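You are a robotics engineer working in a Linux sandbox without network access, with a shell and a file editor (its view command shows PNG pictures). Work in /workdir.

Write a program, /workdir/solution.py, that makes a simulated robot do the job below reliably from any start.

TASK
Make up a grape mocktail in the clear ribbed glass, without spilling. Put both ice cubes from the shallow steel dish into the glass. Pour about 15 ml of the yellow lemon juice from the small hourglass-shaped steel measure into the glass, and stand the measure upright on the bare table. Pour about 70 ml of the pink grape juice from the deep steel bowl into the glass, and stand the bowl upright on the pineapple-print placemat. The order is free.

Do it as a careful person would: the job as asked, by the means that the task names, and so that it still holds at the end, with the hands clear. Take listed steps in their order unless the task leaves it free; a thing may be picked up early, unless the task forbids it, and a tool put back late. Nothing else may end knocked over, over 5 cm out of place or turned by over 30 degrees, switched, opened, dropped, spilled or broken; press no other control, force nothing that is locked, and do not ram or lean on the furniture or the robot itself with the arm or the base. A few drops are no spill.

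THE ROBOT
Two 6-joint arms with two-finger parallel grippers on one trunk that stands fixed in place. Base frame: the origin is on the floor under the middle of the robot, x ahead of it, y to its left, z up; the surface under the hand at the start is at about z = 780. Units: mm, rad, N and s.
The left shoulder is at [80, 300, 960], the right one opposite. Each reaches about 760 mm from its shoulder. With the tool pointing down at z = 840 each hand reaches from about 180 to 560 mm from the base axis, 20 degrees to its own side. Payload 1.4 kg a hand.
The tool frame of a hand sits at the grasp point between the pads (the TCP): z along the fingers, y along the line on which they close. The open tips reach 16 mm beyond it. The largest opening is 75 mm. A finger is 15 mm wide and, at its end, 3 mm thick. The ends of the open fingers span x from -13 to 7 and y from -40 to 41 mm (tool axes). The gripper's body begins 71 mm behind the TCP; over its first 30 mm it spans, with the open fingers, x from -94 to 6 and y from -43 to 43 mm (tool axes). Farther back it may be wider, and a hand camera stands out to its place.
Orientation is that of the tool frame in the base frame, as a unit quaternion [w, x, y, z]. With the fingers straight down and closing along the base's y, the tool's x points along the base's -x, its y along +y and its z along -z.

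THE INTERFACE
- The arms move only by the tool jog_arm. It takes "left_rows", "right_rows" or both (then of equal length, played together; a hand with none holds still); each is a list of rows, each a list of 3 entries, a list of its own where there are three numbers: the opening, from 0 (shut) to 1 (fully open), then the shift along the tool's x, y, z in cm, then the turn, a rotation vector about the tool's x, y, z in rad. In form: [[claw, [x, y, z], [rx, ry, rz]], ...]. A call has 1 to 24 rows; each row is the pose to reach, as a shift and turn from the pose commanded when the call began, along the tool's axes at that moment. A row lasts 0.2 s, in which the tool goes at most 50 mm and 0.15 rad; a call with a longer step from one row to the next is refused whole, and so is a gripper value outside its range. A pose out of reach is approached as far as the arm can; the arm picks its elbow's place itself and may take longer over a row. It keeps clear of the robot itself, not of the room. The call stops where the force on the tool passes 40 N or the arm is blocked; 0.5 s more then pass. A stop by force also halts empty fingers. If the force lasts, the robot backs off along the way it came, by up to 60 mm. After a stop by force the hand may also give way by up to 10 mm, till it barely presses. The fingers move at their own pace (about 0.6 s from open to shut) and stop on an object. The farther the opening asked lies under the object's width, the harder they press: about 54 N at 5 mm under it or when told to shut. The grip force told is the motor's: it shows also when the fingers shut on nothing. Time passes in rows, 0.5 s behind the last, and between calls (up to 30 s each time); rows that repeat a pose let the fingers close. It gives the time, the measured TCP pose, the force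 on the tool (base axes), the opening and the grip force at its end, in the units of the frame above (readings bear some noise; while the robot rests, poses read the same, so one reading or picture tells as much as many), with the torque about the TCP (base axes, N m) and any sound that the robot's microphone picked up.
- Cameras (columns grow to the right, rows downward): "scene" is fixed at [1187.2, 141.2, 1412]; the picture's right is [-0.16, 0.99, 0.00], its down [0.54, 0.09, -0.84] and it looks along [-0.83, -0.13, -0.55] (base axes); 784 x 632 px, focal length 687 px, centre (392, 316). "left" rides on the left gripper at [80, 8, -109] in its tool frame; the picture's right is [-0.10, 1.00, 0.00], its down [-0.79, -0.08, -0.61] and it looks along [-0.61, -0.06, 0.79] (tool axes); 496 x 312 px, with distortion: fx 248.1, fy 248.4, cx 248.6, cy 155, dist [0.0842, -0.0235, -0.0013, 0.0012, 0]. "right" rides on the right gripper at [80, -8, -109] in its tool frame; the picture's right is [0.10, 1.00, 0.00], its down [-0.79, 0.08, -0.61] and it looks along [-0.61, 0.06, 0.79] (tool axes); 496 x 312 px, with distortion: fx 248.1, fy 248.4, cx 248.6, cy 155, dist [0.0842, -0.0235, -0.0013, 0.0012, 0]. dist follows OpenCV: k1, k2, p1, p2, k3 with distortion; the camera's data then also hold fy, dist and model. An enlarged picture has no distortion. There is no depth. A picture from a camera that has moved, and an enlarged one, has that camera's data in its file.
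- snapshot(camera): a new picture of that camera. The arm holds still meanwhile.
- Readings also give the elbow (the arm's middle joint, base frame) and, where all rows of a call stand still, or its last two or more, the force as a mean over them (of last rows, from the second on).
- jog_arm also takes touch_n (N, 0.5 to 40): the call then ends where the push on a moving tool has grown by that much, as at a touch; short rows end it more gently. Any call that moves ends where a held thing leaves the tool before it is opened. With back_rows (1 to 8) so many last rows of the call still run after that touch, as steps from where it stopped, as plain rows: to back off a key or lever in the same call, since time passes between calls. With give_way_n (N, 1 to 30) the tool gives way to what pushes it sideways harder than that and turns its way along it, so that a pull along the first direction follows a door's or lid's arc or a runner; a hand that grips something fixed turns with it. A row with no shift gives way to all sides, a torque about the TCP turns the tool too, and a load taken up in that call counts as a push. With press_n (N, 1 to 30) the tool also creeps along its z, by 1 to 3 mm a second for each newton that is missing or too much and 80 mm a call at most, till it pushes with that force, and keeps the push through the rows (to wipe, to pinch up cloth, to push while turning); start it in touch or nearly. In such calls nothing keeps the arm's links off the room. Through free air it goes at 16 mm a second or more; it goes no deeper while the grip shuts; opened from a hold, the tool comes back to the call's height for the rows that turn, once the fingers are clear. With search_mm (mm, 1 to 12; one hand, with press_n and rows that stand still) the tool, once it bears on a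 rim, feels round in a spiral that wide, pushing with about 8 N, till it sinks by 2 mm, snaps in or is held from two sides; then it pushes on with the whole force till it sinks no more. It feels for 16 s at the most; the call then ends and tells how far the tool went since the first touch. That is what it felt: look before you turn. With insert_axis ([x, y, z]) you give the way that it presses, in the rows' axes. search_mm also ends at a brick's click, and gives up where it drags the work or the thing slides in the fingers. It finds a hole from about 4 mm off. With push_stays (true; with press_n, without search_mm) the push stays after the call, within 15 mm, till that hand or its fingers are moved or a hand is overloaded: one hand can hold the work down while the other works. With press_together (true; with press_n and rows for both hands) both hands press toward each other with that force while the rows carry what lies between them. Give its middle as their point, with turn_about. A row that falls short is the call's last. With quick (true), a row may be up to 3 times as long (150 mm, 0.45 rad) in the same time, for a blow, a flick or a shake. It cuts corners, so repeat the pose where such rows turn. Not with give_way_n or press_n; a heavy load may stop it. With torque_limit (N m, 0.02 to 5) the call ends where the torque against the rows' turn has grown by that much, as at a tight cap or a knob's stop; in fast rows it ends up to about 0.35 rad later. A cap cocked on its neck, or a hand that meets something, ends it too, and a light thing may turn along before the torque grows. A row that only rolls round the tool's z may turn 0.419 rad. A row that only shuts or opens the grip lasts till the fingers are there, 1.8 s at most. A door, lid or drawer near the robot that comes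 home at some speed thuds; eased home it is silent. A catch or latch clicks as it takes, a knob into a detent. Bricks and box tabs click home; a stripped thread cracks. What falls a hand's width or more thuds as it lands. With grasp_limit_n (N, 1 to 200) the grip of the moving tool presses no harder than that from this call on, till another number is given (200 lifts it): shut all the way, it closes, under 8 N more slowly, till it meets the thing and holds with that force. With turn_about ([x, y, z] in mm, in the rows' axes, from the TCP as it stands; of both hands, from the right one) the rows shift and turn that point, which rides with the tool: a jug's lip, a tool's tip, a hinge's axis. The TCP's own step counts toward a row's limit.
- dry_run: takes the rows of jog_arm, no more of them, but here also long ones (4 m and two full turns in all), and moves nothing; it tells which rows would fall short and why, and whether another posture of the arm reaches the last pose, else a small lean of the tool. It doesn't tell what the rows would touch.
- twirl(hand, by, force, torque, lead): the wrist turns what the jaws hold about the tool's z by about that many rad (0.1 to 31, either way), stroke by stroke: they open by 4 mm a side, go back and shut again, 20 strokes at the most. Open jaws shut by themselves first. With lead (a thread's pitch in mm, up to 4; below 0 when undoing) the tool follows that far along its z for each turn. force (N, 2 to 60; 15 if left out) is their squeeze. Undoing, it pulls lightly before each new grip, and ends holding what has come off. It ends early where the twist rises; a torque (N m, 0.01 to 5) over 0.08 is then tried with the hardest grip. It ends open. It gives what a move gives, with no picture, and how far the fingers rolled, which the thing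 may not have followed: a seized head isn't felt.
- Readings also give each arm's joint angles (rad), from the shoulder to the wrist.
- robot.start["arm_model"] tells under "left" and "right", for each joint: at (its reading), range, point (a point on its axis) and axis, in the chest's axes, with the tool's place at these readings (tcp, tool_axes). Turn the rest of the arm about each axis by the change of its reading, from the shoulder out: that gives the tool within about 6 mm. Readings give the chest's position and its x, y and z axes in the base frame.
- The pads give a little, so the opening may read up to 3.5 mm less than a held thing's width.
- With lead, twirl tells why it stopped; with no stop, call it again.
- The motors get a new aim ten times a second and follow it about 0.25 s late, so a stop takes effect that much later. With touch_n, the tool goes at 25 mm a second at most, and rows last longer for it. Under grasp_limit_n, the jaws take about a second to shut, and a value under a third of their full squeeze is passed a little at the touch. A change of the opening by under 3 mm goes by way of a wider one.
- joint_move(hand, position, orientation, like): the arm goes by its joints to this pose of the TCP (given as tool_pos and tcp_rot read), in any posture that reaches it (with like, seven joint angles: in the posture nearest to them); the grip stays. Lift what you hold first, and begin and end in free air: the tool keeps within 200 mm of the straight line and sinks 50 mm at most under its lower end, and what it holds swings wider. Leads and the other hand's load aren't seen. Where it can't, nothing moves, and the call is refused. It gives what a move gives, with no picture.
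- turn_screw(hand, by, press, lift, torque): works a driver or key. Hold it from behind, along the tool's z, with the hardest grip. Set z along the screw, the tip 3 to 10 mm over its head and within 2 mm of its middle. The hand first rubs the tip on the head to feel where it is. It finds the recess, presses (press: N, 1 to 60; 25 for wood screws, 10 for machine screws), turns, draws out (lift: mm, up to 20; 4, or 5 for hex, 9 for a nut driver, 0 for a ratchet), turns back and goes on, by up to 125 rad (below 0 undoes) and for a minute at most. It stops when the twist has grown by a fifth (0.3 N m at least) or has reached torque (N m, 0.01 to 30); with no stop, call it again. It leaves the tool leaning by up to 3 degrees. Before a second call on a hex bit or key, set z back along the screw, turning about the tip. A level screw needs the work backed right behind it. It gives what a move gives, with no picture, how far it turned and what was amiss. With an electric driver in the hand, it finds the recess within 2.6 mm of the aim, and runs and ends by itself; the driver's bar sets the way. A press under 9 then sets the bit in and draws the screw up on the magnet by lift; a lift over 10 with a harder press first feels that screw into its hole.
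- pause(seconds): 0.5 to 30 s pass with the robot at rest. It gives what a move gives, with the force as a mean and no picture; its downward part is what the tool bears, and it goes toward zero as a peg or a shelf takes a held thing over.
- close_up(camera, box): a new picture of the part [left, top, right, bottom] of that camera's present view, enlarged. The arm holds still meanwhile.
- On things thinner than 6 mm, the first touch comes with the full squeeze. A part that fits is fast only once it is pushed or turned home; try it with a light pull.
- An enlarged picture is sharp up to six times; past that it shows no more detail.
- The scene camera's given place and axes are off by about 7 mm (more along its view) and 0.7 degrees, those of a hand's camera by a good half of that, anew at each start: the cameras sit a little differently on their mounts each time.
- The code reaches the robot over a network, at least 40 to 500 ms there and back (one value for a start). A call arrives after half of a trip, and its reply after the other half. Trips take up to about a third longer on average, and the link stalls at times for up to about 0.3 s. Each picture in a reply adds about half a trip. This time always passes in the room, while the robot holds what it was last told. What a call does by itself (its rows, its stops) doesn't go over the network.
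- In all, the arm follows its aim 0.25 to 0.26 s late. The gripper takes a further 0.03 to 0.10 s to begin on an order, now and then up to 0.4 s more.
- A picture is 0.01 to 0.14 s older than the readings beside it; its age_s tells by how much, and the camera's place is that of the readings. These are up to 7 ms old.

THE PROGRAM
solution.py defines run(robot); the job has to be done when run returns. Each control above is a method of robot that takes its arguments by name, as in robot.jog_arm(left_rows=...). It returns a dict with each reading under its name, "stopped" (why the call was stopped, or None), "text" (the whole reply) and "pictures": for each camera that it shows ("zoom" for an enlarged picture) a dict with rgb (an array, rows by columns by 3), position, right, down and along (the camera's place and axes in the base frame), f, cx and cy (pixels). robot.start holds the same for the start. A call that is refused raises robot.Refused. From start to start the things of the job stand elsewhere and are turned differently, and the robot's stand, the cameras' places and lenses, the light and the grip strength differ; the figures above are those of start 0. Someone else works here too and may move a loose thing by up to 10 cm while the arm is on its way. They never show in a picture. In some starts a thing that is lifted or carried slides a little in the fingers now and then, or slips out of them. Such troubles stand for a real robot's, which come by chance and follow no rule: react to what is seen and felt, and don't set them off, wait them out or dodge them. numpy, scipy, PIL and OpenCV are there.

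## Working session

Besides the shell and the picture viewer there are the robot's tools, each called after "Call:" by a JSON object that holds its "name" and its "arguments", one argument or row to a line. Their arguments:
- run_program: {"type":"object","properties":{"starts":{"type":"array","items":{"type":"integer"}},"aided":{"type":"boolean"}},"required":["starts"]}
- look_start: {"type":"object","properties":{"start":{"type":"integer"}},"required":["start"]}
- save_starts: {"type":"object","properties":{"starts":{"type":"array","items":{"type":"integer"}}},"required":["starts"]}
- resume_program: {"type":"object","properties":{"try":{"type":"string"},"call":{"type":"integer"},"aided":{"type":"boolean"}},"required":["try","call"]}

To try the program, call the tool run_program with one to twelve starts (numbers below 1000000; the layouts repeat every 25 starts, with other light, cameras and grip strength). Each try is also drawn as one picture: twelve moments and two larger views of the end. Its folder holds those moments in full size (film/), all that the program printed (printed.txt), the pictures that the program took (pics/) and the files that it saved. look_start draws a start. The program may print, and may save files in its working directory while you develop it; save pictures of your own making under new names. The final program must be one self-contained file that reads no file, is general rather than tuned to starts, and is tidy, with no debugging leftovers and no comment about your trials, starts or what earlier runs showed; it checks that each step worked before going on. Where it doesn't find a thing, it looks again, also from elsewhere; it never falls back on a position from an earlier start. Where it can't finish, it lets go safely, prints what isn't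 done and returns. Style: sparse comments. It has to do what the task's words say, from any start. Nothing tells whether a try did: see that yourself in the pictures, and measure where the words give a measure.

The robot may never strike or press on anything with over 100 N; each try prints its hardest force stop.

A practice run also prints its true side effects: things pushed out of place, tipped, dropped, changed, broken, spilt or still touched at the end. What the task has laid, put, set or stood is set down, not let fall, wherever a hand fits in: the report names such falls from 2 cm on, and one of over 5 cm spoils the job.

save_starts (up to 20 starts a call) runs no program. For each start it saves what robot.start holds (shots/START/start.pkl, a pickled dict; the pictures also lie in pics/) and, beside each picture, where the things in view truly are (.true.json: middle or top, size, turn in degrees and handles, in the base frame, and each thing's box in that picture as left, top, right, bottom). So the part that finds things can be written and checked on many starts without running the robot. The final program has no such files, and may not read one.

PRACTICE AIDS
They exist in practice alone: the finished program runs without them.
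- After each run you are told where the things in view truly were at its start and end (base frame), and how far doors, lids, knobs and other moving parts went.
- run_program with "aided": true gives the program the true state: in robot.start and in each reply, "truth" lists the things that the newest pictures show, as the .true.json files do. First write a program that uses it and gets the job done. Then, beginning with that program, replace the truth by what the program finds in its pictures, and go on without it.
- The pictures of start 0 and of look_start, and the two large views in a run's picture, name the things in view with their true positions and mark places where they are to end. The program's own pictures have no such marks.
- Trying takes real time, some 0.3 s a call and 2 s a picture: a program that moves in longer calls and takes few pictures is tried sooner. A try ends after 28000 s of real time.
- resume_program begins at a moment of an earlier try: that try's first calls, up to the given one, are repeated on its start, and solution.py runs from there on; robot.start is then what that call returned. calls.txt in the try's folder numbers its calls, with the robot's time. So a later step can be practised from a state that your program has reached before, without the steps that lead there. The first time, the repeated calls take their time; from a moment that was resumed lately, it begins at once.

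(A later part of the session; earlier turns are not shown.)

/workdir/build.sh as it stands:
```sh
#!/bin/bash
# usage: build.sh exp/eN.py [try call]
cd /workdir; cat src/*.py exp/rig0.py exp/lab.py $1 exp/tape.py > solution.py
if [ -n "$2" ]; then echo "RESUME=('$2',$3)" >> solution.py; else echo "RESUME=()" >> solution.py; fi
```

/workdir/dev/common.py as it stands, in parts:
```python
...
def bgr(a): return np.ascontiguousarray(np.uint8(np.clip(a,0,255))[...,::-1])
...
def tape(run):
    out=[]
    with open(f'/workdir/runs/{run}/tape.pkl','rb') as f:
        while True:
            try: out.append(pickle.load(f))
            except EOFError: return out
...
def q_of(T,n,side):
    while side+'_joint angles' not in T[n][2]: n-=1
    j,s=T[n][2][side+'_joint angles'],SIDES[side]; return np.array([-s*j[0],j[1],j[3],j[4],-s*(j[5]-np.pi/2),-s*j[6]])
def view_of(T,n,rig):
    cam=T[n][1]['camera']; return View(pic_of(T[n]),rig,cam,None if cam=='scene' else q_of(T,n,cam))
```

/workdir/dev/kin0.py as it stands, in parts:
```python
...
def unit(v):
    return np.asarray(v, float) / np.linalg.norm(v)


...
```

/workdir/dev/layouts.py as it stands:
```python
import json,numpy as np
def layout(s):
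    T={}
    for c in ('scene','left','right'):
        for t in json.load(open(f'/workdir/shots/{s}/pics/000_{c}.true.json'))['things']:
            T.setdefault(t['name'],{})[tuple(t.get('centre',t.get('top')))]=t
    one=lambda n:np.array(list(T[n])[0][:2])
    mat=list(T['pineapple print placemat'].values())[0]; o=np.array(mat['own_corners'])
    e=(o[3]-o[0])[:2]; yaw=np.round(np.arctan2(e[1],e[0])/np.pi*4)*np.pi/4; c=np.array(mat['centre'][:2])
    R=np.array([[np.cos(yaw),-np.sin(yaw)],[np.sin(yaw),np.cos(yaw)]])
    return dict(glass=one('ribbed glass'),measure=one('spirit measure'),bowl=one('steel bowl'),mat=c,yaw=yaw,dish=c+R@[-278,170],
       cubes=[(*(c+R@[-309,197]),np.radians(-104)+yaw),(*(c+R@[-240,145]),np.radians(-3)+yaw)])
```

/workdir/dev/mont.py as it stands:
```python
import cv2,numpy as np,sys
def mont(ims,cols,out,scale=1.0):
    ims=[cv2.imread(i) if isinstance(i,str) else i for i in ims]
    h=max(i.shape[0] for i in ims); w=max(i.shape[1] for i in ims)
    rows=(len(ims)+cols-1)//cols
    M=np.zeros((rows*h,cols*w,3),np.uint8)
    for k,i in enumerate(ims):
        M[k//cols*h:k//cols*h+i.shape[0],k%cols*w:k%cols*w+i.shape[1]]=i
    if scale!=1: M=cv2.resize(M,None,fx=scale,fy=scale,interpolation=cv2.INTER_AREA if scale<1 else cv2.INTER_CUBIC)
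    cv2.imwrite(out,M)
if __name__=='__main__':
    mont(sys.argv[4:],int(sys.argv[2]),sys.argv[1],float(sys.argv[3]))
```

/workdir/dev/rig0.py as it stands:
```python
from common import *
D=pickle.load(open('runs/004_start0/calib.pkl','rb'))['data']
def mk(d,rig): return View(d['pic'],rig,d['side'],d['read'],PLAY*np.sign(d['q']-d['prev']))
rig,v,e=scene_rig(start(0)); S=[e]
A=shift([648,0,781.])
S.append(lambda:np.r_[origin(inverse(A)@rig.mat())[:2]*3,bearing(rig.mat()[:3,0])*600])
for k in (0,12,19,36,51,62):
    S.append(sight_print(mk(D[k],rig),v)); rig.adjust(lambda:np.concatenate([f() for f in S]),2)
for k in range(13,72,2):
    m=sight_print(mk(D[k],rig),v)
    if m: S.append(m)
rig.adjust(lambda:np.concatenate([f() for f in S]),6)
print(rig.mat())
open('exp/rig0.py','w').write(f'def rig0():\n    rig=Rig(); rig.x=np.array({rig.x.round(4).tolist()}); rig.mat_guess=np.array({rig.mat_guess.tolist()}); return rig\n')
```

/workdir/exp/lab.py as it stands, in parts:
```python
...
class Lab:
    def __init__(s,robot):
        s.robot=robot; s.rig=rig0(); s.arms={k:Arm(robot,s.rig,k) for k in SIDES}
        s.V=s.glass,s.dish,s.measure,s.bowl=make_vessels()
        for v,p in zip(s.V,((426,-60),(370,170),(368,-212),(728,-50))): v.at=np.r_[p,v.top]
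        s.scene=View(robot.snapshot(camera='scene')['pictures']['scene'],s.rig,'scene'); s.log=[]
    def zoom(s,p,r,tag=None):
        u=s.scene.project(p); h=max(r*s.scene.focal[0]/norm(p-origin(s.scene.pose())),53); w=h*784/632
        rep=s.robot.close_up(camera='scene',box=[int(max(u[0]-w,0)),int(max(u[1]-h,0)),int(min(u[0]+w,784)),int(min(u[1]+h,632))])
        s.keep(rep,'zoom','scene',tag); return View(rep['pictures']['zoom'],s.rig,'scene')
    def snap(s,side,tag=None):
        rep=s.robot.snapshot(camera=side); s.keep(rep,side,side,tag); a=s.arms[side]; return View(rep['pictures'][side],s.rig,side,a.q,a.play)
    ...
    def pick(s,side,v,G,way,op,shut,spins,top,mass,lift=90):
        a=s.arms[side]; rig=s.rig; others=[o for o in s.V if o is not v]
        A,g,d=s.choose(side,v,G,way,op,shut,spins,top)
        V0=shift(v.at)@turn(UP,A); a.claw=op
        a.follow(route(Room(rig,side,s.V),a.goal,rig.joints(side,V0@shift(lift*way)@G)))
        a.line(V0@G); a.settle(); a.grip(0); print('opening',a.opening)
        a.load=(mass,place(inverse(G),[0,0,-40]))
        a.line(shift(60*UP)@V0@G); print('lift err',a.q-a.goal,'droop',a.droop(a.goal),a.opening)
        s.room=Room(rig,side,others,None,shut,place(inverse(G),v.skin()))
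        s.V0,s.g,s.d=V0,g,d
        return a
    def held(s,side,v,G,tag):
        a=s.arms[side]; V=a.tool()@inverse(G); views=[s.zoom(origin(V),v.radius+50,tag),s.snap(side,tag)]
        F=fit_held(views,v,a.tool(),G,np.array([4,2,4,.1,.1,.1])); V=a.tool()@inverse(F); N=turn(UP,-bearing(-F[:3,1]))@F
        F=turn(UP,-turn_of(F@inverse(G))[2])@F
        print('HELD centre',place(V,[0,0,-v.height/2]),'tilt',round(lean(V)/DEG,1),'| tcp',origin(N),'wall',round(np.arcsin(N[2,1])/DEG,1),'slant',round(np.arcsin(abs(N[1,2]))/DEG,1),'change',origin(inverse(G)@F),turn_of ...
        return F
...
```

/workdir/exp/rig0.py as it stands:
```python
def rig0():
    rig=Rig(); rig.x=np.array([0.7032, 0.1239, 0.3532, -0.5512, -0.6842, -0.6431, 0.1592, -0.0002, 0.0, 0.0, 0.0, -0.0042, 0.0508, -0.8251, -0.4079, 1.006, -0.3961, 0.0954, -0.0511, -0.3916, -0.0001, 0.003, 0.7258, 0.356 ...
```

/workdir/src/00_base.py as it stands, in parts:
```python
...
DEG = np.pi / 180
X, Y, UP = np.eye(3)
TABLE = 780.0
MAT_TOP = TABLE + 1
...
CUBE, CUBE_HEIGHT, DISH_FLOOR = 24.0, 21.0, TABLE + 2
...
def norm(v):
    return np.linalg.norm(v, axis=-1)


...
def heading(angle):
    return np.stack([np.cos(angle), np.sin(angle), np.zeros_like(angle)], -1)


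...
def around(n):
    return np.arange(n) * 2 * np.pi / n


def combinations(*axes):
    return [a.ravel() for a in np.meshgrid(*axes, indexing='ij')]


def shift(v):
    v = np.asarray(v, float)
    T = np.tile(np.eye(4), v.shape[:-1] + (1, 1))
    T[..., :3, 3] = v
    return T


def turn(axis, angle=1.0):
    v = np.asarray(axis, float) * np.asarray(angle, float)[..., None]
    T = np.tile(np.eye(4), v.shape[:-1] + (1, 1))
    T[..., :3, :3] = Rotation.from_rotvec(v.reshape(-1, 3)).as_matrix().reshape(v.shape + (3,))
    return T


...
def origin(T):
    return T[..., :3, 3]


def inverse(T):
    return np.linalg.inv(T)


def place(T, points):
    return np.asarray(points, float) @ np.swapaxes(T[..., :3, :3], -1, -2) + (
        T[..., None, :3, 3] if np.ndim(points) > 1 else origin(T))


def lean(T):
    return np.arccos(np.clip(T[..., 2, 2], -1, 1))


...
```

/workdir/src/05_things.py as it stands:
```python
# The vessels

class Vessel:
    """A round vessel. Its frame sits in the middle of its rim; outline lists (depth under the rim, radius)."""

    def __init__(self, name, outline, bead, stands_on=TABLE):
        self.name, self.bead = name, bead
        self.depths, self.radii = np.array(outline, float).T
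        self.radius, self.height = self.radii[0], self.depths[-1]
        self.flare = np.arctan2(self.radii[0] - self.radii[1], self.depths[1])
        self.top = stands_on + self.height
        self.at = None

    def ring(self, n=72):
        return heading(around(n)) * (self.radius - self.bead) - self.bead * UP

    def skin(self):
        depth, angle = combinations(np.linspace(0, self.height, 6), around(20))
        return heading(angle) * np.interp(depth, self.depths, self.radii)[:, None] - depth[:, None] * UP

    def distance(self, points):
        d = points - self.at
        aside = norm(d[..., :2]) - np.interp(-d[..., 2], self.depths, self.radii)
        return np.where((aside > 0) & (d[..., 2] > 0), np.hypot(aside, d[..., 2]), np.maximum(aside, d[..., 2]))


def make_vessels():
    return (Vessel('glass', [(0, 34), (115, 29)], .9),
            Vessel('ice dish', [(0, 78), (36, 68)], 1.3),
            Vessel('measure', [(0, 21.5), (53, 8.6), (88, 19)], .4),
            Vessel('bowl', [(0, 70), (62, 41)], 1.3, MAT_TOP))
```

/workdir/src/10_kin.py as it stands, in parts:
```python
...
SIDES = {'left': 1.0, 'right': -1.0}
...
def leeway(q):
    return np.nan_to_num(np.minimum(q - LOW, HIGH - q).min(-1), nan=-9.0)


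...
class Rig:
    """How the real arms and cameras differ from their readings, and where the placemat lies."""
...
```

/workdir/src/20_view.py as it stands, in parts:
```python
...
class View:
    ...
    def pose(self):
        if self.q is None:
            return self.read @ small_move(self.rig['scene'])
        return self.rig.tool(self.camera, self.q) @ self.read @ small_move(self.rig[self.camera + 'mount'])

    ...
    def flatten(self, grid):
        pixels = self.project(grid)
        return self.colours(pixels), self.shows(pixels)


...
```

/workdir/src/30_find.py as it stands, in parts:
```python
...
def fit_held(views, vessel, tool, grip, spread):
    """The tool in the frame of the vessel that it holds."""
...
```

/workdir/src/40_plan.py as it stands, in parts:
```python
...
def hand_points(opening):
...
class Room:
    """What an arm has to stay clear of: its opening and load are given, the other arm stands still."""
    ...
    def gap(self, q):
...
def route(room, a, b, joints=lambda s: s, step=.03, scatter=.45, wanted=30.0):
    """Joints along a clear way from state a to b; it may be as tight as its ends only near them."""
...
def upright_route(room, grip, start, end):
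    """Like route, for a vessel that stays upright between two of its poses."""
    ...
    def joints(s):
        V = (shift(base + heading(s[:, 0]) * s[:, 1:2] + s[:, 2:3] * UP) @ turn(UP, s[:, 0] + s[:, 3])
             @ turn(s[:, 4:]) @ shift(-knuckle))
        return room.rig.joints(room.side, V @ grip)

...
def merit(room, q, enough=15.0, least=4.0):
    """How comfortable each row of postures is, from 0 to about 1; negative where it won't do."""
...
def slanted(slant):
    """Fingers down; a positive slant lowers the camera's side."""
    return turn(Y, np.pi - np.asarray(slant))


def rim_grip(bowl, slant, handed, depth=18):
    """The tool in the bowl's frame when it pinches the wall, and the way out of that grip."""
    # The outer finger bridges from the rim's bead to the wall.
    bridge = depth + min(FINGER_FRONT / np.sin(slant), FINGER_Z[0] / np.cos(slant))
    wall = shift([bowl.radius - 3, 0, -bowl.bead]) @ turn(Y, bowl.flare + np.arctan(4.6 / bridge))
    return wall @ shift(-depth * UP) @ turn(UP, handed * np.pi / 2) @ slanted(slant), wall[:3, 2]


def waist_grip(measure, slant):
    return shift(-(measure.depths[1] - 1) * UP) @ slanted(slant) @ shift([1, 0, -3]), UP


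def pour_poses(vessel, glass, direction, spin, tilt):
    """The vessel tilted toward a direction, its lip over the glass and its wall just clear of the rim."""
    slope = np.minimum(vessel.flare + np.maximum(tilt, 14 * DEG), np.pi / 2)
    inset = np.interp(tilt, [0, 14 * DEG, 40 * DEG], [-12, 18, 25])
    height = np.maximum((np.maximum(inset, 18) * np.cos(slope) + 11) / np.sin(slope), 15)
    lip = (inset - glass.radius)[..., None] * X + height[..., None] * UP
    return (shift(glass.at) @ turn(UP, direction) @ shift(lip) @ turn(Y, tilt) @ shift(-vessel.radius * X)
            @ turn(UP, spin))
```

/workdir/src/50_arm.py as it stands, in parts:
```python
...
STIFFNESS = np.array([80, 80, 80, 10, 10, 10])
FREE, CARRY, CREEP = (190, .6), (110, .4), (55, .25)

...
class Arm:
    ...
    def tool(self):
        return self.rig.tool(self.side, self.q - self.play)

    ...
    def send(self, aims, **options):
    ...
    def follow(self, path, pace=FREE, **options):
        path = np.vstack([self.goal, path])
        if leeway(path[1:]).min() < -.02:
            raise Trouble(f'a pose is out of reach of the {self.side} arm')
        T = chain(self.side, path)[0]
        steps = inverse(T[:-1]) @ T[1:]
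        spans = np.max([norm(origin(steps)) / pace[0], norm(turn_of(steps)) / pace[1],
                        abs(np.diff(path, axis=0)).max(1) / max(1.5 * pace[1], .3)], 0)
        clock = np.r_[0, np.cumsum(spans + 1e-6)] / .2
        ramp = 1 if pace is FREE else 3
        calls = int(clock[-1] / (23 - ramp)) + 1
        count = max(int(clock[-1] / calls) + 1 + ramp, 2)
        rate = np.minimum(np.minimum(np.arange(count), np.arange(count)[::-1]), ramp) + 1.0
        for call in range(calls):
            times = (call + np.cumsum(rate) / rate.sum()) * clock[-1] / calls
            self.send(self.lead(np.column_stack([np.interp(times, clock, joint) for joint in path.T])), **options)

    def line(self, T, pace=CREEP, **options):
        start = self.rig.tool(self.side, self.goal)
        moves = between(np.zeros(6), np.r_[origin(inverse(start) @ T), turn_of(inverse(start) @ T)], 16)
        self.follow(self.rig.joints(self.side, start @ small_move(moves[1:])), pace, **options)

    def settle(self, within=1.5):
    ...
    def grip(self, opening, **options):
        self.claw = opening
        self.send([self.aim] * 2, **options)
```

View /workdir/view/m.png

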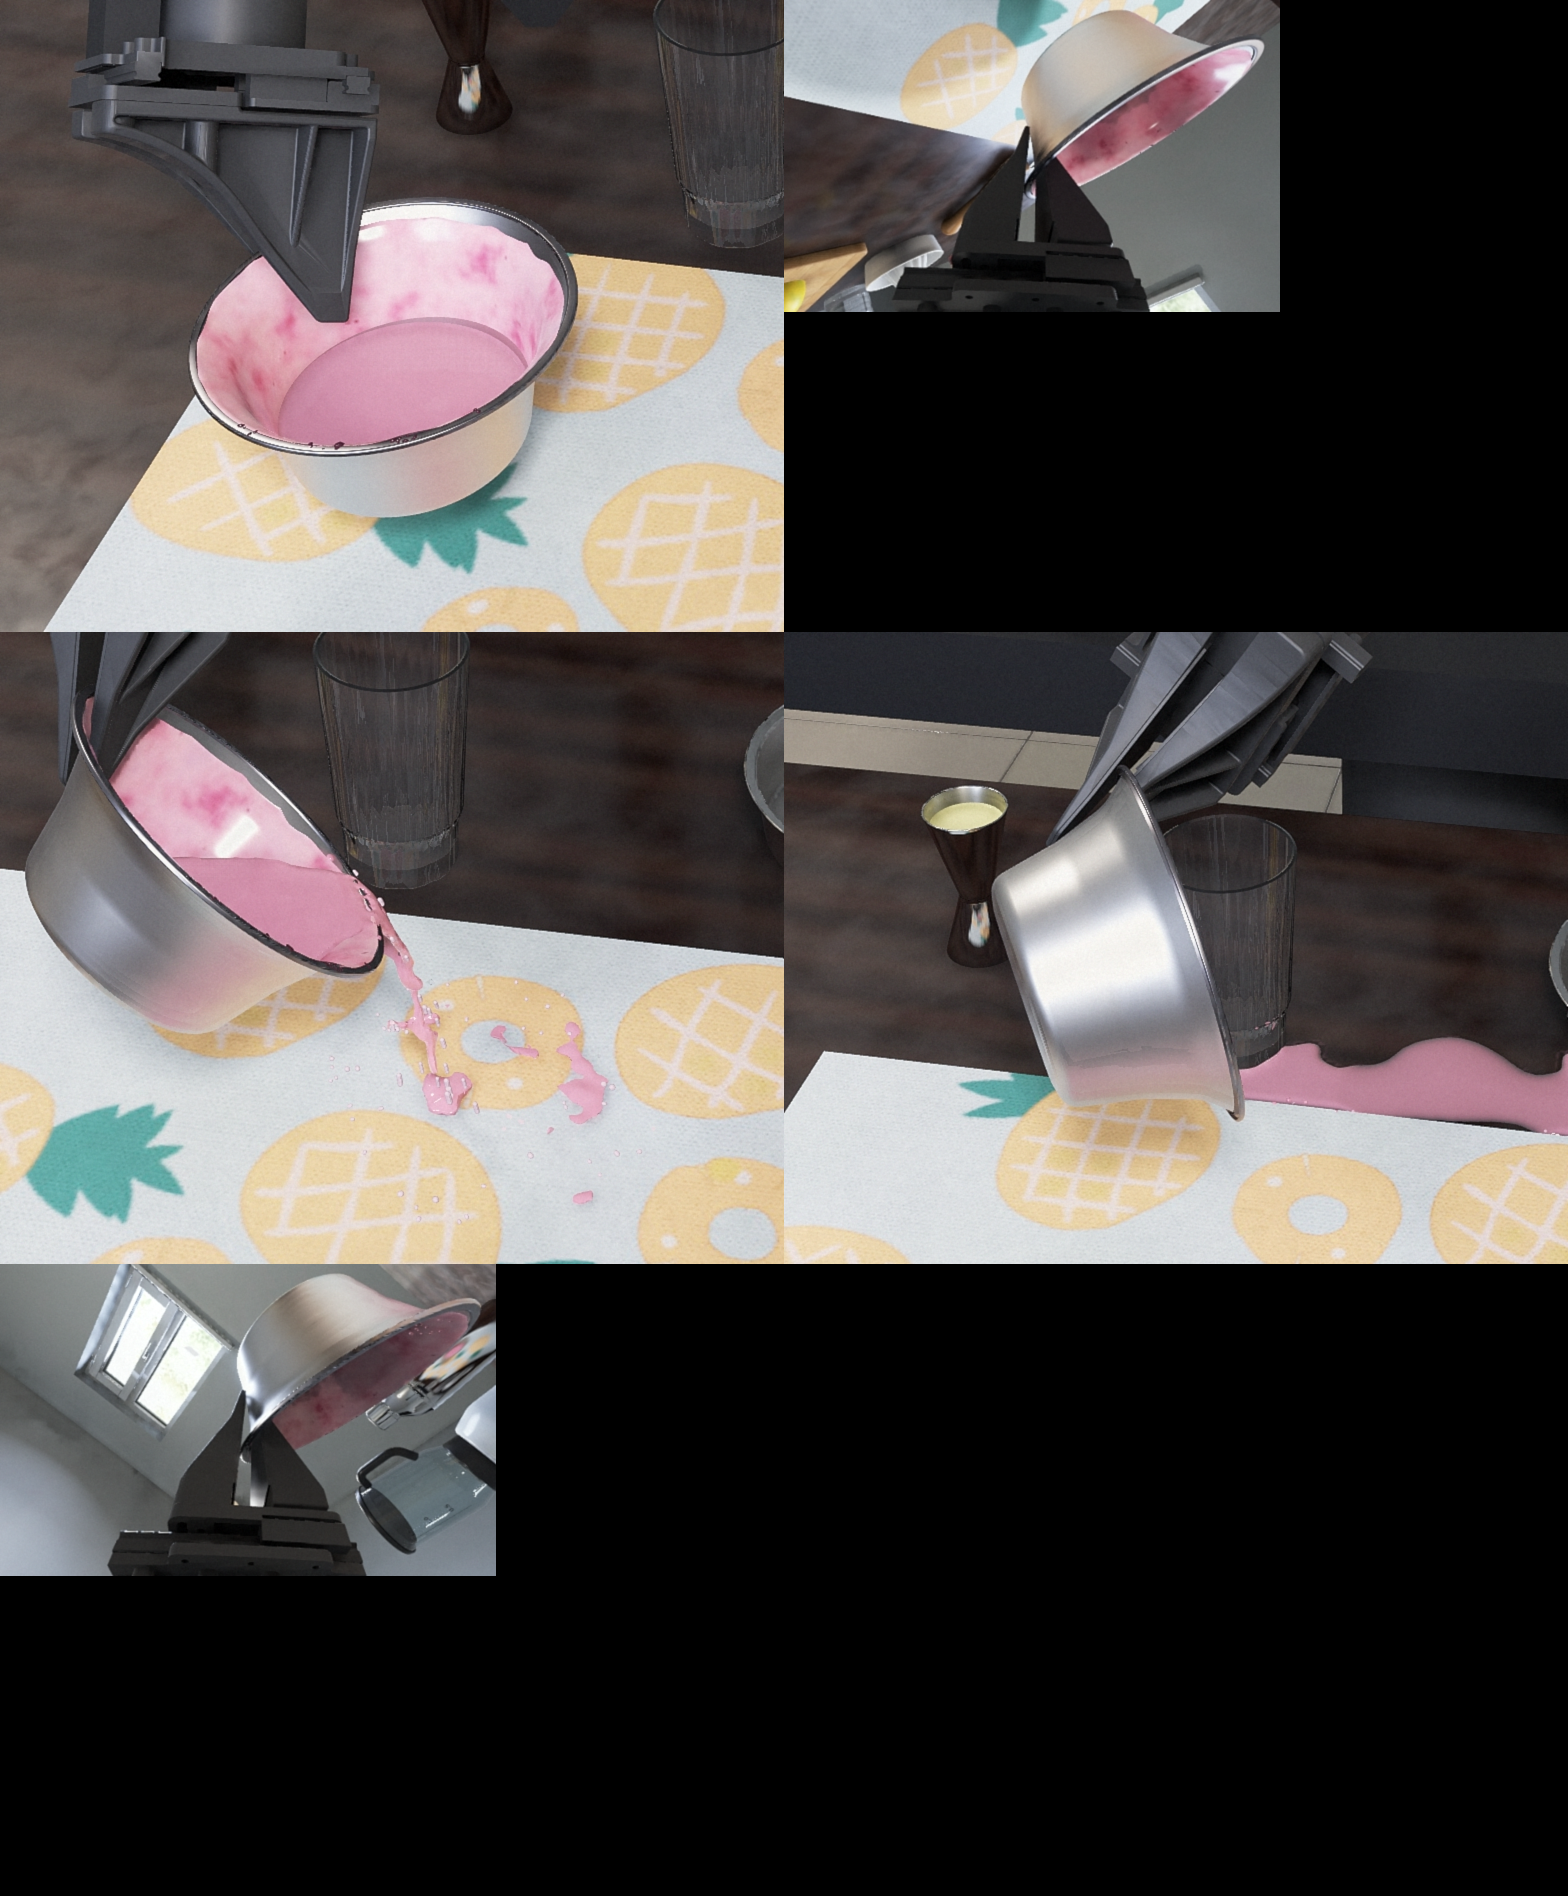

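```bash
cd /workdir && cat > dev/t9.py <<'E'
from common import *
rig=rig0(); T=tape('010_start0'); bowl=make_vessels()[3]
views=[view_of(T,42,rig),view_of(T,43,rig)]; tool=rig.tool('right',q_of(T,42,'right'))
G,_=rim_grip(bowl,25*DEG,1,22); F=fit_held(views,bowl,tool,G,np.array([4,2,4,.1,.1,.1])); V=tool@inverse(F)
v=views[0]; e=place(inverse(V),origin(v.pose())); print(e)
d=unit(e*[1,1,0]); u=np.cross(UP,d); S=8
a,z=np.meshgrid(np.arange(-80,80,1/S),np.arange(10,-70,-1/S))
im=bgr(v.flatten(place(V,a[...,None]*u+z[...,None]*UP))[0])
for k in range(0,160,10): cv2.line(im,(k*S,0),(k*S,640),(0,255,0),1)
for k in range(0,80,10): cv2.line(im,(0,k*S),(1280,k*S),(0,255,0),1)
cv2.imwrite('view/a.png',im)
E
python3 dev/t9.py
```

```text
[-109.28  743.08  -51.04]
```

View /workdir/view/a.png

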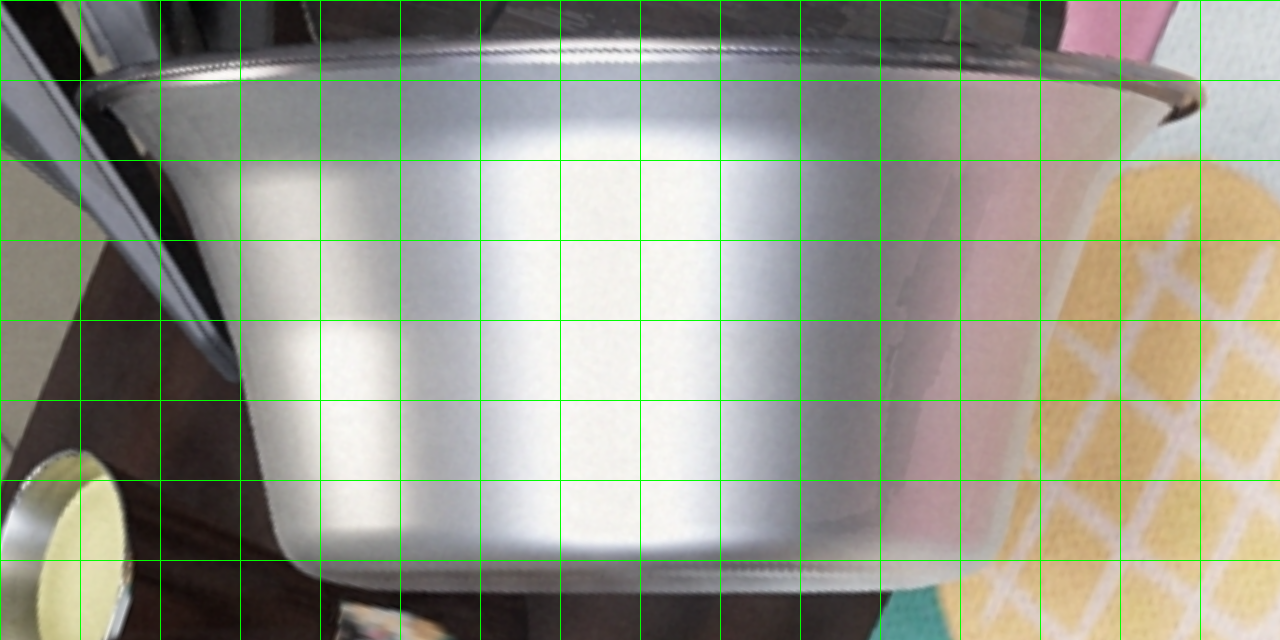

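```bash
cd /workdir && cat > dev/vol.py <<'E'
import numpy as np
def curve(prof,tilts,heads):
    d,r=np.array(prof,float).T; s=.5
    x,y,z=np.meshgrid(np.arange(-r[0],r[0],s)+s/2,np.arange(0,r[0],s)+s/2,np.arange(0,d[-1],s)+s/2)
    m=np.hypot(x,y)<np.interp(z,d,r); x,z=x[m],z[m]
    print('cap',len(x)*2*s**3/1e3,[(k,round((z>k).sum()*2*s**3/1e3,1)) for k in (5,7,9,11,20,25,30,43,45,47) if k<d[-1]])
    for t in tilts:
        c,sn=np.cos(np.radians(t)),np.sin(np.radians(t)); H=-z*c-x*sn; crest=(-d*c-r*sn).max()
        print(t,[round((H<crest+h).sum()*2*s**3/1e3,1) for h in heads])
curve([(0,68),(5,64),(10,59.5),(20,54.3),(30,50.8),(40,48.3),(50,46.3),(58,44),(61,39)],range(40,82,4),(0,1,2,3))
curve([(0,21),(52,8)],range(16,80,6),(0,1,2,3,4))
E
python3 dev/vol.py | sed 's/np.float64//g'
```

```text
cap 531.8395 [(5, (463.4)), (7, (438.4)), (9, (414.8)), (11, (392.4)), (20, (301.7)), (25, (256.9)), (30, (214.9)), (43, (116.1)), (45, (101.9)), (47, (87.9))]
40 [(77.4), (84.2), (91.4), (98.7)]
44 [(54.6), (60.3), (66.4), (72.7)]
48 [(36.5), (41.2), (46.3), (51.7)]
52 [(24.5), (28.4), (32.7), (37.4)]
56 [(16.1), (19.5), (23.3), (27.4)]
60 [(9.6), (12.4), (15.6), (19.2)]
64 [(5.3), (7.7), (10.5), (13.6)]
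68 [(3.2), (5.3), (7.8), (10.6)]
72 [(5.7), (8.2), (11.0), (14.0)]
76 [(12.2), (15.3), (18.7), (22.2)]
80 [(20.2), (23.6), (27.3), (31.1)]
cap 36.653 [(5, (30.1)), (7, (27.7)), (9, (25.5)), (11, (23.3)), (20, (15.0)), (25, (11.3)), (30, (8.2)), (43, (2.4)), (45, (1.7)), (47, (1.2))]
16 [(29.2), (30.4), (31.6), (32.6), (33.6)]
22 [(26.5), (27.7), (28.9), (30.1), (31.1)]
28 [(23.8), (25.1), (26.3), (27.4), (28.6)]
34 [(21.1), (22.4), (23.6), (24.8), (25.9)]
40 [(18.3), (19.6), (20.8), (22.0), (23.2)]
46 [(15.4), (16.6), (17.9), (19.1), (20.4)]
52 [(12.2), (13.4), (14.7), (16.0), (17.3)]
58 [(8.7), (10.0), (11.3), (12.6), (13.9)]
64 [(5.0), (6.2), (7.5), (8.8), (10.2)]
70 [(1.8), (2.8), (3.8), (5.0), (6.3)]
76 [(0.0), (0.4), (1.1), (2.0), (3.0)]
```

```bash
cd /workdir && python3 - <<'E'
s=open('src/05_things.py').read()
s='''# The vessels

class Vessel:
    """A round vessel. Its frame sits in the middle of its rim; outline lists (depth under the rim, radius)."""

    def __init__(self, name, outline, bead, wall=np.inf, stands_on=TABLE):
        self.name, self.bead, self.wall = name, bead, wall
        self.depths, self.radii = np.array(outline, float).T
        self.radius, self.height = self.radii[0], self.depths[-1]
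        self.top = stands_on + self.height
        self.at = None

    def girth(self, depth):
        return np.interp(depth, self.depths, self.radii)

    def ring(self, n=72):
        return heading(around(n)) * (self.radius - self.bead) - self.bead * UP

    def skin(self):
        depth, angle = combinations(np.linspace(0, self.height, 6), around(20))
        return heading(angle) * self.girth(depth)[:, None] - depth[:, None] * UP

    def distance(self, points):
        d = points - self.at
        aside = norm(d[..., :2]) - self.girth(-d[..., 2])
        aside = np.maximum(aside, -aside - self.wall)
        return np.where((aside > 0) & (d[..., 2] > 0), np.hypot(aside, d[..., 2]), np.maximum(aside, d[..., 2]))


def make_vessels():
    return (Vessel('glass', [(0, 34), (115, 29)], .9, wall=2.5),
            Vessel('ice dish', [(0, 78), (36, 71)], 1.3, wall=5.5),
            Vessel('measure', [(0, 21.5), (53, 8.6), (88, 19)], .4),
            Vessel('bowl', [(0, 70), (3, 70), (10, 60.5), (20, 55.3), (35, 50.4), (62, 44.5)], 1.3, stands_on=MAT_TOP))


'''
open('src/05_things.py','w').write(s)
s=open('src/40_plan.py').read()
s=s.replace("bowl.flare + np.arctan(4.6 / bridge))","19 * DEG + np.arctan(7.4 / bridge))")
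a=s.index("def pour_poses(")
s=s[:a]+'''def pour_poses(vessel, glass, direction, spin, tilt, clear=8.0):
    """The vessel tilted toward a direction, its lip over the glass and its wall just clear of the rim."""
    inset = np.interp(tilt, *vessel.insets)
    depth = np.linspace(0, vessel.height, 180)
    wall = place(turn(Y, tilt), np.outer(vessel.girth(depth) - vessel.radius, X) - np.outer(depth, UP))
    outside = np.maximum(-wall[..., 0] - inset[..., None], 0)
    height = (np.sqrt(np.maximum(clear ** 2 - outside ** 2, 0)) - wall[..., 2] - 30 * (outside - clear).clip(0)).max(-1)
    lip = (inset - glass.radius)[..., None] * X + height[..., None] * UP
    return (shift(glass.at) @ turn(UP, direction) @ shift(lip) @ turn(Y, tilt) @ shift(-vessel.radius * X)
            @ turn(UP, spin))


def cube_grip(slant):
    """The tool in the frame of a cube, which sits in the middle of its top."""
    return slanted(slant) @ shift([-1, 0, 1])


'''
open('src/40_plan.py','w').write(s)
s=open('src/50_arm.py').read()
s=s.replace("FREE, CARRY, CREEP = (190, .6), (110, .4), (55, .25)","FREE, CARRY, CREEP = (190, .6, 1), (110, .4, 3), (55, .25, 2)")
s=s.replace("ramp = 1 if pace is FREE else 3","ramp = pace[2]")
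open('src/50_arm.py','w').write(s)
s=open('exp/lab.py').read()
s=s.replace("        s.scene=View","        s.measure.insets=(np.radians([0,18,40]),[-6,19,36]); s.bowl.insets=(np.radians([0,30]),[8,25])\n        s.scene=View")
open('exp/lab.py','w').write(s)
E
cat > exp/e4.py <<'E'
def ice(s):
    rig=s.rig; side='left'; a=s.arms[side]; s.watch=['ice cube']
    for x,y,yaw in ((408,145,-3),(339,197,-104)):
        k,sl=combinations(np.arange(4),np.radians([0,10,20,30]))
        C=shift([x,y,DISH_FLOOR+CUBE_HEIGHT])@turn(UP,yaw*DEG+k*np.pi/2); Gs=cube_grip(sl)
        P=shift(np.outer([0,20,60],UP))@(C@Gs)[:,None]
        m=merit(Room(rig,side,s.V,None,38,floor=770),rig.joints(side,P),8,2); j=m.argmax(); print('cube',m,j); G=Gs[j]; a.claw=38
        a.follow(route(Room(rig,side,s.V,s.arms['right'].q),a.goal,rig.joints(side,P[j,2]))); s.snap(side,'above')
        a.line(P[j,0]); a.settle(); s.snap(side,'at'); a.grip(0,grasp_limit_n=20); print('opening',a.opening)
        a.line(P[j,2]); s.snap(side,'held'); print('opening',a.opening)
        d=around(36); D=shift(np.outer([-4,50],UP))@(shift(s.glass.at)@turn(UP,d)@cube_grip(20*DEG))[:,None]
        Q=rig.joints(side,D); m=merit(Room(rig,side,s.V,s.arms['right'].q,32),Q,6,2)-.1*np.nan_to_num(abs(Q[:,1]-a.goal).max(1)); j=m.argmax(); print('drop',m[j],Room(rig,side,s.V,None,32).gap(Q[j]))
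        a.follow(route(Room(rig,side,s.V,s.arms['right'].q,24,[[0,0,25]]),a.goal,Q[j,1]),CARRY); s.snap(side,'over glass')
        a.line(D[j,0]); a.settle(); s.zoom(s.glass.at,70,'in'); a.grip(32); a.line(D[j,1]); s.snap(side,'dropped'); s.zoom(s.glass.at-60*UP,75,'dropped')
    a.follow(route(Room(rig,side,s.V,s.arms['right'].q),a.goal,np.array([0,.3,1.5,1.2,0,0])))
def pour(s,v,G,way,op,shut,spins,mass,lift,pre,top,pace,hold):
    side='right'; rig=s.rig
    a=s.pick(side,v,G,way,op,shut,spins,top+5,mass,lift); G0=G
    poses=lambda t0,t1:rig.joints(side,pour_poses(v,s.glass,s.g,s.d,np.linspace(t0,t1,30)*DEG)@G)
    way_in=upright_route(s.room,G,shift(60*UP)@s.V0,pour_poses(v,s.glass,s.g,s.d,np.array(0.)))
    a.follow(way_in,CARRY); a.follow(poses(0,pre),(80,.25,2)); a.settle()
    F=s.held(side,v,G,'pre')
    if v is s.bowl: G=F; a.follow(poses(pre,pre),CREEP)
    print('RESUME HERE',s.robot.n)
    a.follow(poses(pre,top),pace); s.zoom(s.glass.at-30*UP,90,'flow'); print('tilt',lean(a.tool()@inverse(G))/DEG)
    a.send([a.aim]*hold); s.zoom(s.glass.at-30*UP,90,'end'); s.snap(side,'end'); print('tilt',lean(a.tool()@inverse(G))/DEG)
    a.follow(poses(top,pre),(150,.5,1)); s.zoom(s.glass.at-30*UP,90,'back'); a.follow(poses(pre,0),CARRY)
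    a.follow(way_in[::-1],CARRY); a.line(s.V0@G); a.settle(); s.snap(side,'rest'); a.load=(0,np.zeros(3)); a.grip(op); a.line(s.V0@shift(lift*way)@G)
    s.zoom(s.glass.at-80*UP,110,'after')
def run(robot):
    s=Lab(robot)
    for a in s.arms.values(): a.line(shift(80*UP)@a.tool(),FREE)
    ice(s)
    s.watch=['spirit measure']
    pour(s,s.measure,*waist_grip(s.measure,-40*DEG),64,20,around(24),.07,90,18,58,(200,.75,0),10)
    s.watch=['steel bowl']
    pour(s,s.bowl,*rim_grip(s.bowl,50*DEG,1,19),30,6,np.radians(np.arange(75,286,15)),.25,60,32,57,(60,.11,1),10)
E
./build.sh exp/e4.py;  python3 dev/fake.py 2>&1 | cut -c1-220 | grep -v "^   "
cat > dev/t10.py <<'E'
from common import *
g,_,m,b=make_vessels(); g.at=np.zeros(3)
m.insets=(np.radians([0,18,40]),[-6,19,36]); b.insets=(np.radians([0,30]),[8,25])
for v in (m,b):
    t=np.arange(0,64,4); print(np.c_[t,place(pour_poses(v,g,0,0,t*DEG),v.radius*X)][:,[0,1,3]].T.round())
E
python3 dev/t10.py
```

```text
cube [-1. -1. -1. -1. -1. -1. -1. -1. -1. -1. -1. -1. -1. -1. -1. -1.] 0
opening 0.0
opening 0.0
drop 0.7429137869724077 [ 7.235 36.973]
cube [ 0.527  0.348 -1.    -1.     1.084  0.959  0.704  0.443 -1.    -1.    -1.     0.279 -1.    -1.    -1.    -1.   ] 4
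opening 0.0
opening 0.0
drop 0.6981743882255163 [ 7.235 36.973]
plan 1.121921791876016 0.6683233716524942 265.0 119.99999999999999 165.0 [-0.19   0.517  2.189  0.526 -0.728  1.411] [ 0.102  0.762  1.281  1.234 -0.728  1.337] [0.505 0.47  1.522 0.971 0.372 1.653]
opening 0.0
lift err [-0.003 -0.013 -0.008  0.008 -0.018  0.004] droop [ 0.     0.002  0.002 -0.002  0.01  -0.   ] 0.0
HELD centre [447.453 -98.776 914.607] tilt 31.1 | tcp [  2.931   4.127 -54.134] wall -24.6 slant 31.7 change [-5.457 -3.066  2.046] [18.873 -7.741 15.941] 0.0
RESUME HERE 66
tilt 58.33534504280599
tilt 58.33534504280599
plan 1.1299451301282248 0.9444941785955808 239.99999999999997 119.99999999999999 165.0 [ 0.329  1.088  1.107 -0.016  0.323  0.922] [-0.008  0.278  2.15  -0.162 -0.608  0.257] [ 0.574 -0.06   2.217 -0.139  0.434 -0.324]
opening 0.0
lift err [ 0.003 -0.031 -0.024 -0.049  0.003  0.022] droop [ 0.     0.021  0.014  0.055  0.003 -0.016] 0.0
HELD centre [ 477.82  -125.722  934.869] tilt 36.8 | tcp [56.487  7.498 -6.549] wall 23.2 slant 27.3 change [-4.767  5.496 -8.348] [14.292 17.357  0.915] 0.0
RESUME HERE 101
tilt 58.16531975888765
tilt 58.165319758887634
Traceback (most recent call last):
  File "/workdir/dev/fake.py", line 21, in <module>
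  File "solution.py", line 902, in run
  File "solution.py", line 893, in pour
  File "solution.py", line 771, in line
  File "solution.py", line 754, in follow
Trouble: a pose is out of reach of the right arm
[[  0.   4.   8.  12.  16.  20.  24.  28.  32.  36.  40.  44.  48.  52.  56.  60.]
 [-40. -34. -29. -23. -18. -13. -10.  -7.  -4.  -1.   2.   2.   2.   2.   2.   2.]
 [ 73.  55.  38.  41.  45.  45.  44.  42.  40.  38.  36.  32.  28.  25.  22.  19.]]
[[  0.   4.   8.  12.  16.  20.  24.  28.  32.  36.  40.  44.  48.  52.  56.  60.]
 [-26. -24. -21. -19. -17. -15. -12. -10.  -9.  -9.  -9.  -9.  -9.  -9.  -9.  -9.]
 [ 25.  26.  26.  26.  26.  25.  24.  23.  21.  18.  16.  14.  11.  10.  10.   9.]]
```

```bash
cd /workdir && cat > dev/t11.py <<'E'
from common import *
sls=[0,10,20,30,40,50]
for s in range(25):
    L=layout(s); rig=Rig(); rig.mat_guess=shift([*L['mat'],MAT_TOP])@turn(UP,L['yaw'])
    V=glass,dish,measure,bowl=make_vessels()
    for v,k in zip(V,('glass','dish','measure','bowl')): v.at=np.r_[L[k],v.top]
    out=f'{s:2d}'
    for x,y,yaw in L['cubes']:
      for side in SIDES:
        k,sl=combinations(np.arange(4),np.radians(sls))
        C=shift([x,y,DISH_FLOOR+CUBE_HEIGHT])@turn(UP,yaw+k*np.pi/2); Gs=cube_grip(sl)
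        P=shift(np.outer([0,20,60],UP))@(C@Gs)[:,None]; Q=rig.joints(side,P); room=Room(rig,side,V,None,36,floor=770)
        m=merit(room,Q,8,2); j=m.argmax()
        if s==0 and side=='left': print(leeway(Q).min(1).reshape(4,-1)); print(dish.distance(place(P[:,0],hand_points(36))).min(-1).reshape(4,-1)); print(room.gap(Q).min(1).reshape(4,-1))
        out+=f' | {side[0]} {m[j]:5.2f} k{k[j]} s{sl[j]/DEG:2.0f} gap{room.gap(Q[j]).min():5.0f}'
    print(out)
E
python3 dev/t11.py
```

```text
[[ 0.68  0.65  0.55  0.44  0.32  0.16]
 [ 0.63  0.84  0.69  0.51  0.34  0.17]
 [ 0.53  0.43  0.32  0.2   0.06 -0.11]
 [-0.95 -0.97 -0.98 -1.   -1.02 -1.03]]
[[ 4.48  2.89  1.34  0.03 -1.21 -2.31]
 [ 9.01  7.64  5.73  3.81  2.09  0.65]
 [-1.05  0.09  1.45  2.97  3.08  2.92]
 [ 0.33  1.74  3.52  5.61  5.58  5.05]]
[[   4.47    2.87    1.32    0.01   -1.23   -2.33]
 [   8.99    7.62    5.7     3.78    2.07    0.63]
 [  -1.07    0.07    1.43    2.95    3.06 -999.  ]
 [-999.   -999.   -999.   -999.   -999.   -999.  ]]
[[ 0.48  0.71  0.95  0.89  0.71  0.56]
 [ 0.24  0.16  0.06 -0.04 -0.16 -0.31]
 [-0.67 -0.71 -0.75 -0.79 -0.84 -9.  ]
 [ 0.53  0.62  0.7   0.76  0.72  0.63]]
[[-1.1  -2.49 -1.25  0.81  0.8   0.29]
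 [ 0.39  0.25 -0.15 -1.22 -0.71 -0.84]
 [ 4.15  3.05  0.83 -1.06 -2.75 -1.32]
 [-1.2  -1.27 -2.49 -0.91 -1.32 -1.51]]
[[  -1.12   -2.51   -1.23    0.83    0.83    0.32]
 [   0.41    0.27   -0.13 -999.   -999.   -999.  ]
 [-999.   -999.   -999.   -999.   -999.   -999.  ]
 [  -1.18   -1.24   -2.51   -0.88   -1.29   -1.49]]
 0 | l  1.09 k1 s 0 gap    9 | r  0.47 k2 s40 gap    3 | l -1.00 k0 s 0 gap   -1 | r -1.00 k0 s 0 gap -999
 1 | l  1.07 k1 s 0 gap    9 | r  0.47 k2 s40 gap    3 | l -1.00 k0 s 0 gap   -1 | r -1.00 k0 s 0 gap -999
 2 | l  1.07 k1 s 0 gap    9 | r  0.47 k2 s40 gap    3 | l -1.00 k0 s 0 gap   -1 | r -1.00 k0 s 0 gap -999
 3 | l  1.08 k1 s 0 gap    9 | r  0.92 k1 s10 gap    8 | l -1.00 k0 s 0 gap   -1 | r -1.00 k0 s 0 gap -999
 4 | l  1.08 k1 s 0 gap    9 | r  0.43 k2 s50 gap    3 | l -1.00 k0 s 0 gap   -1 | r -1.00 k0 s 0 gap -999
 5 | l  1.08 k1 s 0 gap    9 | r -1.00 k0 s 0 gap -999 | l -1.00 k0 s 0 gap   -1 | r -1.00 k0 s 0 gap -999
 6 | l  1.09 k1 s 0 gap    9 | r -1.00 k0 s 0 gap -999 | l -1.00 k0 s 0 gap   -1 | r -1.00 k0 s 0 gap -999
 7 | l  1.07 k1 s 0 gap    9 | r  0.47 k2 s40 gap    3 | l -1.00 k0 s 0 gap   -1 | r -1.00 k0 s 0 gap -999
 8 | l  1.08 k1 s 0 gap    9 | r  0.51 k1 s30 gap    4 | l -1.00 k0 s 0 gap   -1 | r -1.00 k0 s 0 gap -999
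 9 | l  1.07 k1 s 0 gap    9 | r  0.47 k2 s40 gap    3 | l -1.00 k0 s 0 gap   -1 | r -1.00 k0 s 0 gap -999
10 | l  1.07 k1 s 0 gap    9 | r  0.47 k2 s40 gap    3 | l -1.00 k0 s 0 gap   -1 | r -1.00 k0 s 0 gap -999
11 | l  1.09 k1 s 0 gap    9 | r  0.47 k2 s40 gap    3 | l -1.00 k0 s 0 gap   -1 | r -1.00 k0 s 0 gap -999
12 | l  1.07 k1 s 0 gap    9 | r  0.47 k2 s40 gap    3 | l -1.00 k0 s 0 gap   -1 | r -1.00 k0 s 0 gap -999
13 | l  0.44 k2 s50 gap    3 | r -1.00 k0 s 0 gap -999 | l -1.00 k0 s 0 gap -999 | r -1.00 k0 s 0 gap -999
14 | l  1.03 k1 s10 gap    8 | r  1.00 k1 s10 gap    8 | l -1.00 k0 s 0 gap -999 | r -1.00 k0 s 0 gap -999
15 | l  1.08 k1 s 0 gap    9 | r  0.43 k2 s50 gap    3 | l -1.00 k0 s 0 gap   -1 | r -1.00 k0 s 0 gap -999
16 | l  0.79 k1 s20 gap    6 | r  1.08 k1 s 0 gap    9 | l -1.00 k0 s 0 gap -999 | r  0.55 k2 s 0 gap    4
17 | l  1.08 k1 s 0 gap    9 | r  0.92 k1 s10 gap    8 | l -1.00 k0 s 0 gap   -1 | r -1.00 k0 s 0 gap -999
18 | l  1.07 k1 s 0 gap    9 | r  0.44 k2 s50 gap    3 | l -1.00 k0 s 0 gap -999 | r -1.00 k0 s 0 gap -999
19 | l  1.03 k1 s10 gap    8 | r  1.00 k1 s10 gap    8 | l -1.00 k0 s 0 gap -999 | r -1.00 k0 s 0 gap -999
20 | l  1.07 k1 s 0 gap    9 | r  0.47 k2 s40 gap    3 | l -1.00 k0 s 0 gap   -1 | r -1.00 k0 s 0 gap -999
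21 | l  1.03 k1 s10 gap    8 | r  1.00 k1 s10 gap    8 | l -1.00 k0 s 0 gap -999 | r -1.00 k0 s 0 gap -999
22 | l  1.08 k1 s 0 gap    9 | r -1.00 k0 s 0 gap -999 | l -1.00 k0 s 0 gap   -1 | r -1.00 k0 s 0 gap -999
23 | l  1.07 k1 s 0 gap    9 | r -1.00 k0 s 0 gap -999 | l -1.00 k0 s 0 gap   -1 | r -1.00 k0 s 0 gap -999
24 | l  1.07 k1 s 0 gap    9 | r  0.47 k2 s40 gap    3 | l -1.00 k0 s 0 gap   -1 | r -1.00 k0 s 0 gap -999
```

```bash
cd /workdir && python3 - <<'E'
s=open('src/40_plan.py').read()
a=s.index("def cube_grip(")
s=s[:a]+'''def cube_grips(count=3000):
    """Tool poses in the frame of a cube (in the middle of its top), and how awkward each one is."""
    rng = np.random.default_rng(0)
    x = rng.uniform(-1, 1, (count, 4)) * rng.uniform(0, 1, (count, 1)) ** .5
    slant = rng.uniform(0, 60 * DEG, count)
    grips = (turn(UP, rng.integers(0, 4, count) * np.pi / 2 + x[:, 0] * 18 * DEG) @ shift(-8 * UP)
             @ turn(X, x[:, 1] * 15 * DEG) @ shift(np.outer(x[:, 2], 5 * X) + np.outer(x[:, 3], 2 * Y))
             @ slanted(slant) @ shift([-2, 0, -8]))
    return grips, .12 * (x * x).sum(1) + .3 * (slant - 15 * DEG) ** 2


'''
open('src/40_plan.py','w').write(s)
E
cat > dev/t11.py <<'E'
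from common import *
Gs,bad=cube_grips()
for s in (0,5,13,14,16,18):
    L=layout(s); rig=Rig(); rig.mat_guess=shift([*L['mat'],MAT_TOP])@turn(UP,L['yaw'])
    V=glass,dish,measure,bowl=make_vessels()
    for v,k in zip(V,('glass','dish','measure','bowl')): v.at=np.r_[L[k],v.top]
    out=f'{s:2d}'; t0=time.time()
    for x,y,yaw in L['cubes']:
      for side in SIDES:
        C=shift([x,y,DISH_FLOOR+CUBE_HEIGHT])@turn(UP,yaw)
        P=shift(np.outer([0,60],UP))@(C@Gs)[:,None]; Q=rig.joints(side,P); room=Room(rig,side,V,None,38,floor=770)
        m=merit(room,Q,6,0); j=(m-bad).argmax()
        out+=f' | {side[0]} {m[j]:5.2f} bad {bad[j]:.2f} lean {180-lean(Gs[j])/DEG:2.0f} gap{room.gap(Q[j]).min():5.0f}'
    print(out,time.time()-t0)
E
python3 dev/t11.py
```

```text
 0 | l  1.10 bad 0.00 lean  8 gap    8 | r  1.08 bad 0.09 lean 37 gap    6 | l  1.10 bad 0.07 lean 33 gap    6 | r  1.07 bad 0.12 lean 44 gap    6 0.5460038185119629
 5 | l  1.10 bad 0.01 lean 12 gap    6 | r -1.00 bad 0.00 lean 16 gap -999 | l  1.10 bad 0.07 lean 33 gap    6 | r -1.00 bad 0.00 lean 16 gap -999 0.40905165672302246
13 | l  0.89 bad 0.08 lean 41 gap    5 | r -1.00 bad 0.00 lean 16 gap -999 | l  1.08 bad 0.20 lean 51 gap    7 | r -1.00 bad 0.00 lean 16 gap -999 0.12575483322143555
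14 | l  1.10 bad 0.01 lean 17 gap    6 | r  1.07 bad 0.01 lean 15 gap    7 | l  1.10 bad 0.07 lean 33 gap    6 | r  1.10 bad 0.07 lean 33 gap    6 0.6072499752044678
16 | l  1.07 bad 0.01 lean 17 gap    6 | r  1.07 bad 0.00 lean  8 gap    8 | l  1.07 bad 0.07 lean 33 gap    6 | r  1.09 bad 0.07 lean 33 gap    6 0.5518665313720703
18 | l  1.10 bad 0.01 lean 15 gap    7 | r  1.03 bad 0.17 lean 46 gap    6 | l  1.10 bad 0.07 lean 33 gap    6 | r  1.04 bad 0.26 lean 54 gap    6 0.46483612060546875
```

```bash
cd /workdir && python3 - <<'E'
s=open('exp/e4.py').read()
a=s.index("        k,sl=comb"); b=s.index("        a.follow(route(Room(rig,side,s.V,s.arms['right'].q),a.goal,rig.joints(side,P[j,2])))")
s=s[:a]+'''        C=shift([x,y,DISH_FLOOR+CUBE_HEIGHT])@turn(UP,yaw*DEG); Gs,bad=cube_grips()
        P=shift(np.outer([0,20,60],UP))@(C@Gs)[:,None]
        m=merit(Room(rig,side,s.V,None,38,floor=770),rig.joints(side,P),6,0)-bad; j=m.argmax(); print('cube',m[j]); G=Gs[j]; a.claw=38
'''+s[b:]
s=s.replace("cube_grip(20*DEG)","slanted(20*DEG)@shift([2,0,0])")
open('exp/e4.py','w').write(s)
s=open('exp/lab.py').read()
s=s.replace("a.line(V0@G); a.settle(); a.grip(0); print('opening',a.opening)\n","a.line(V0@G); a.settle(); a.grip(0,grasp_limit_n=200); print('opening',a.opening)\n")
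open('exp/lab.py','w').write(s)
E
./build.sh exp/e4.py;  python3 dev/fake.py 2>&1 | cut -c1-220 | grep -v "^   " | head
```

```text
cube 1.0232884625595644
opening 0.0
opening 0.0
drop 0.7536064894121467 [ 6.673 36.756]
cube 1.094808036188484
opening 0.0
opening 0.0
drop 0.7669186591028279 [ 6.673 36.756]
plan 1.121921791876016 0.6683233716524942 265.0 119.99999999999999 165.0 [-0.19   0.517  2.189  0.526 -0.728  1.411] [ 0.102  0.762  1.281  1.234 -0.728  1.337] [0.505 0.47  1.522 0.971 0.372 1.653]
opening 0.0
```

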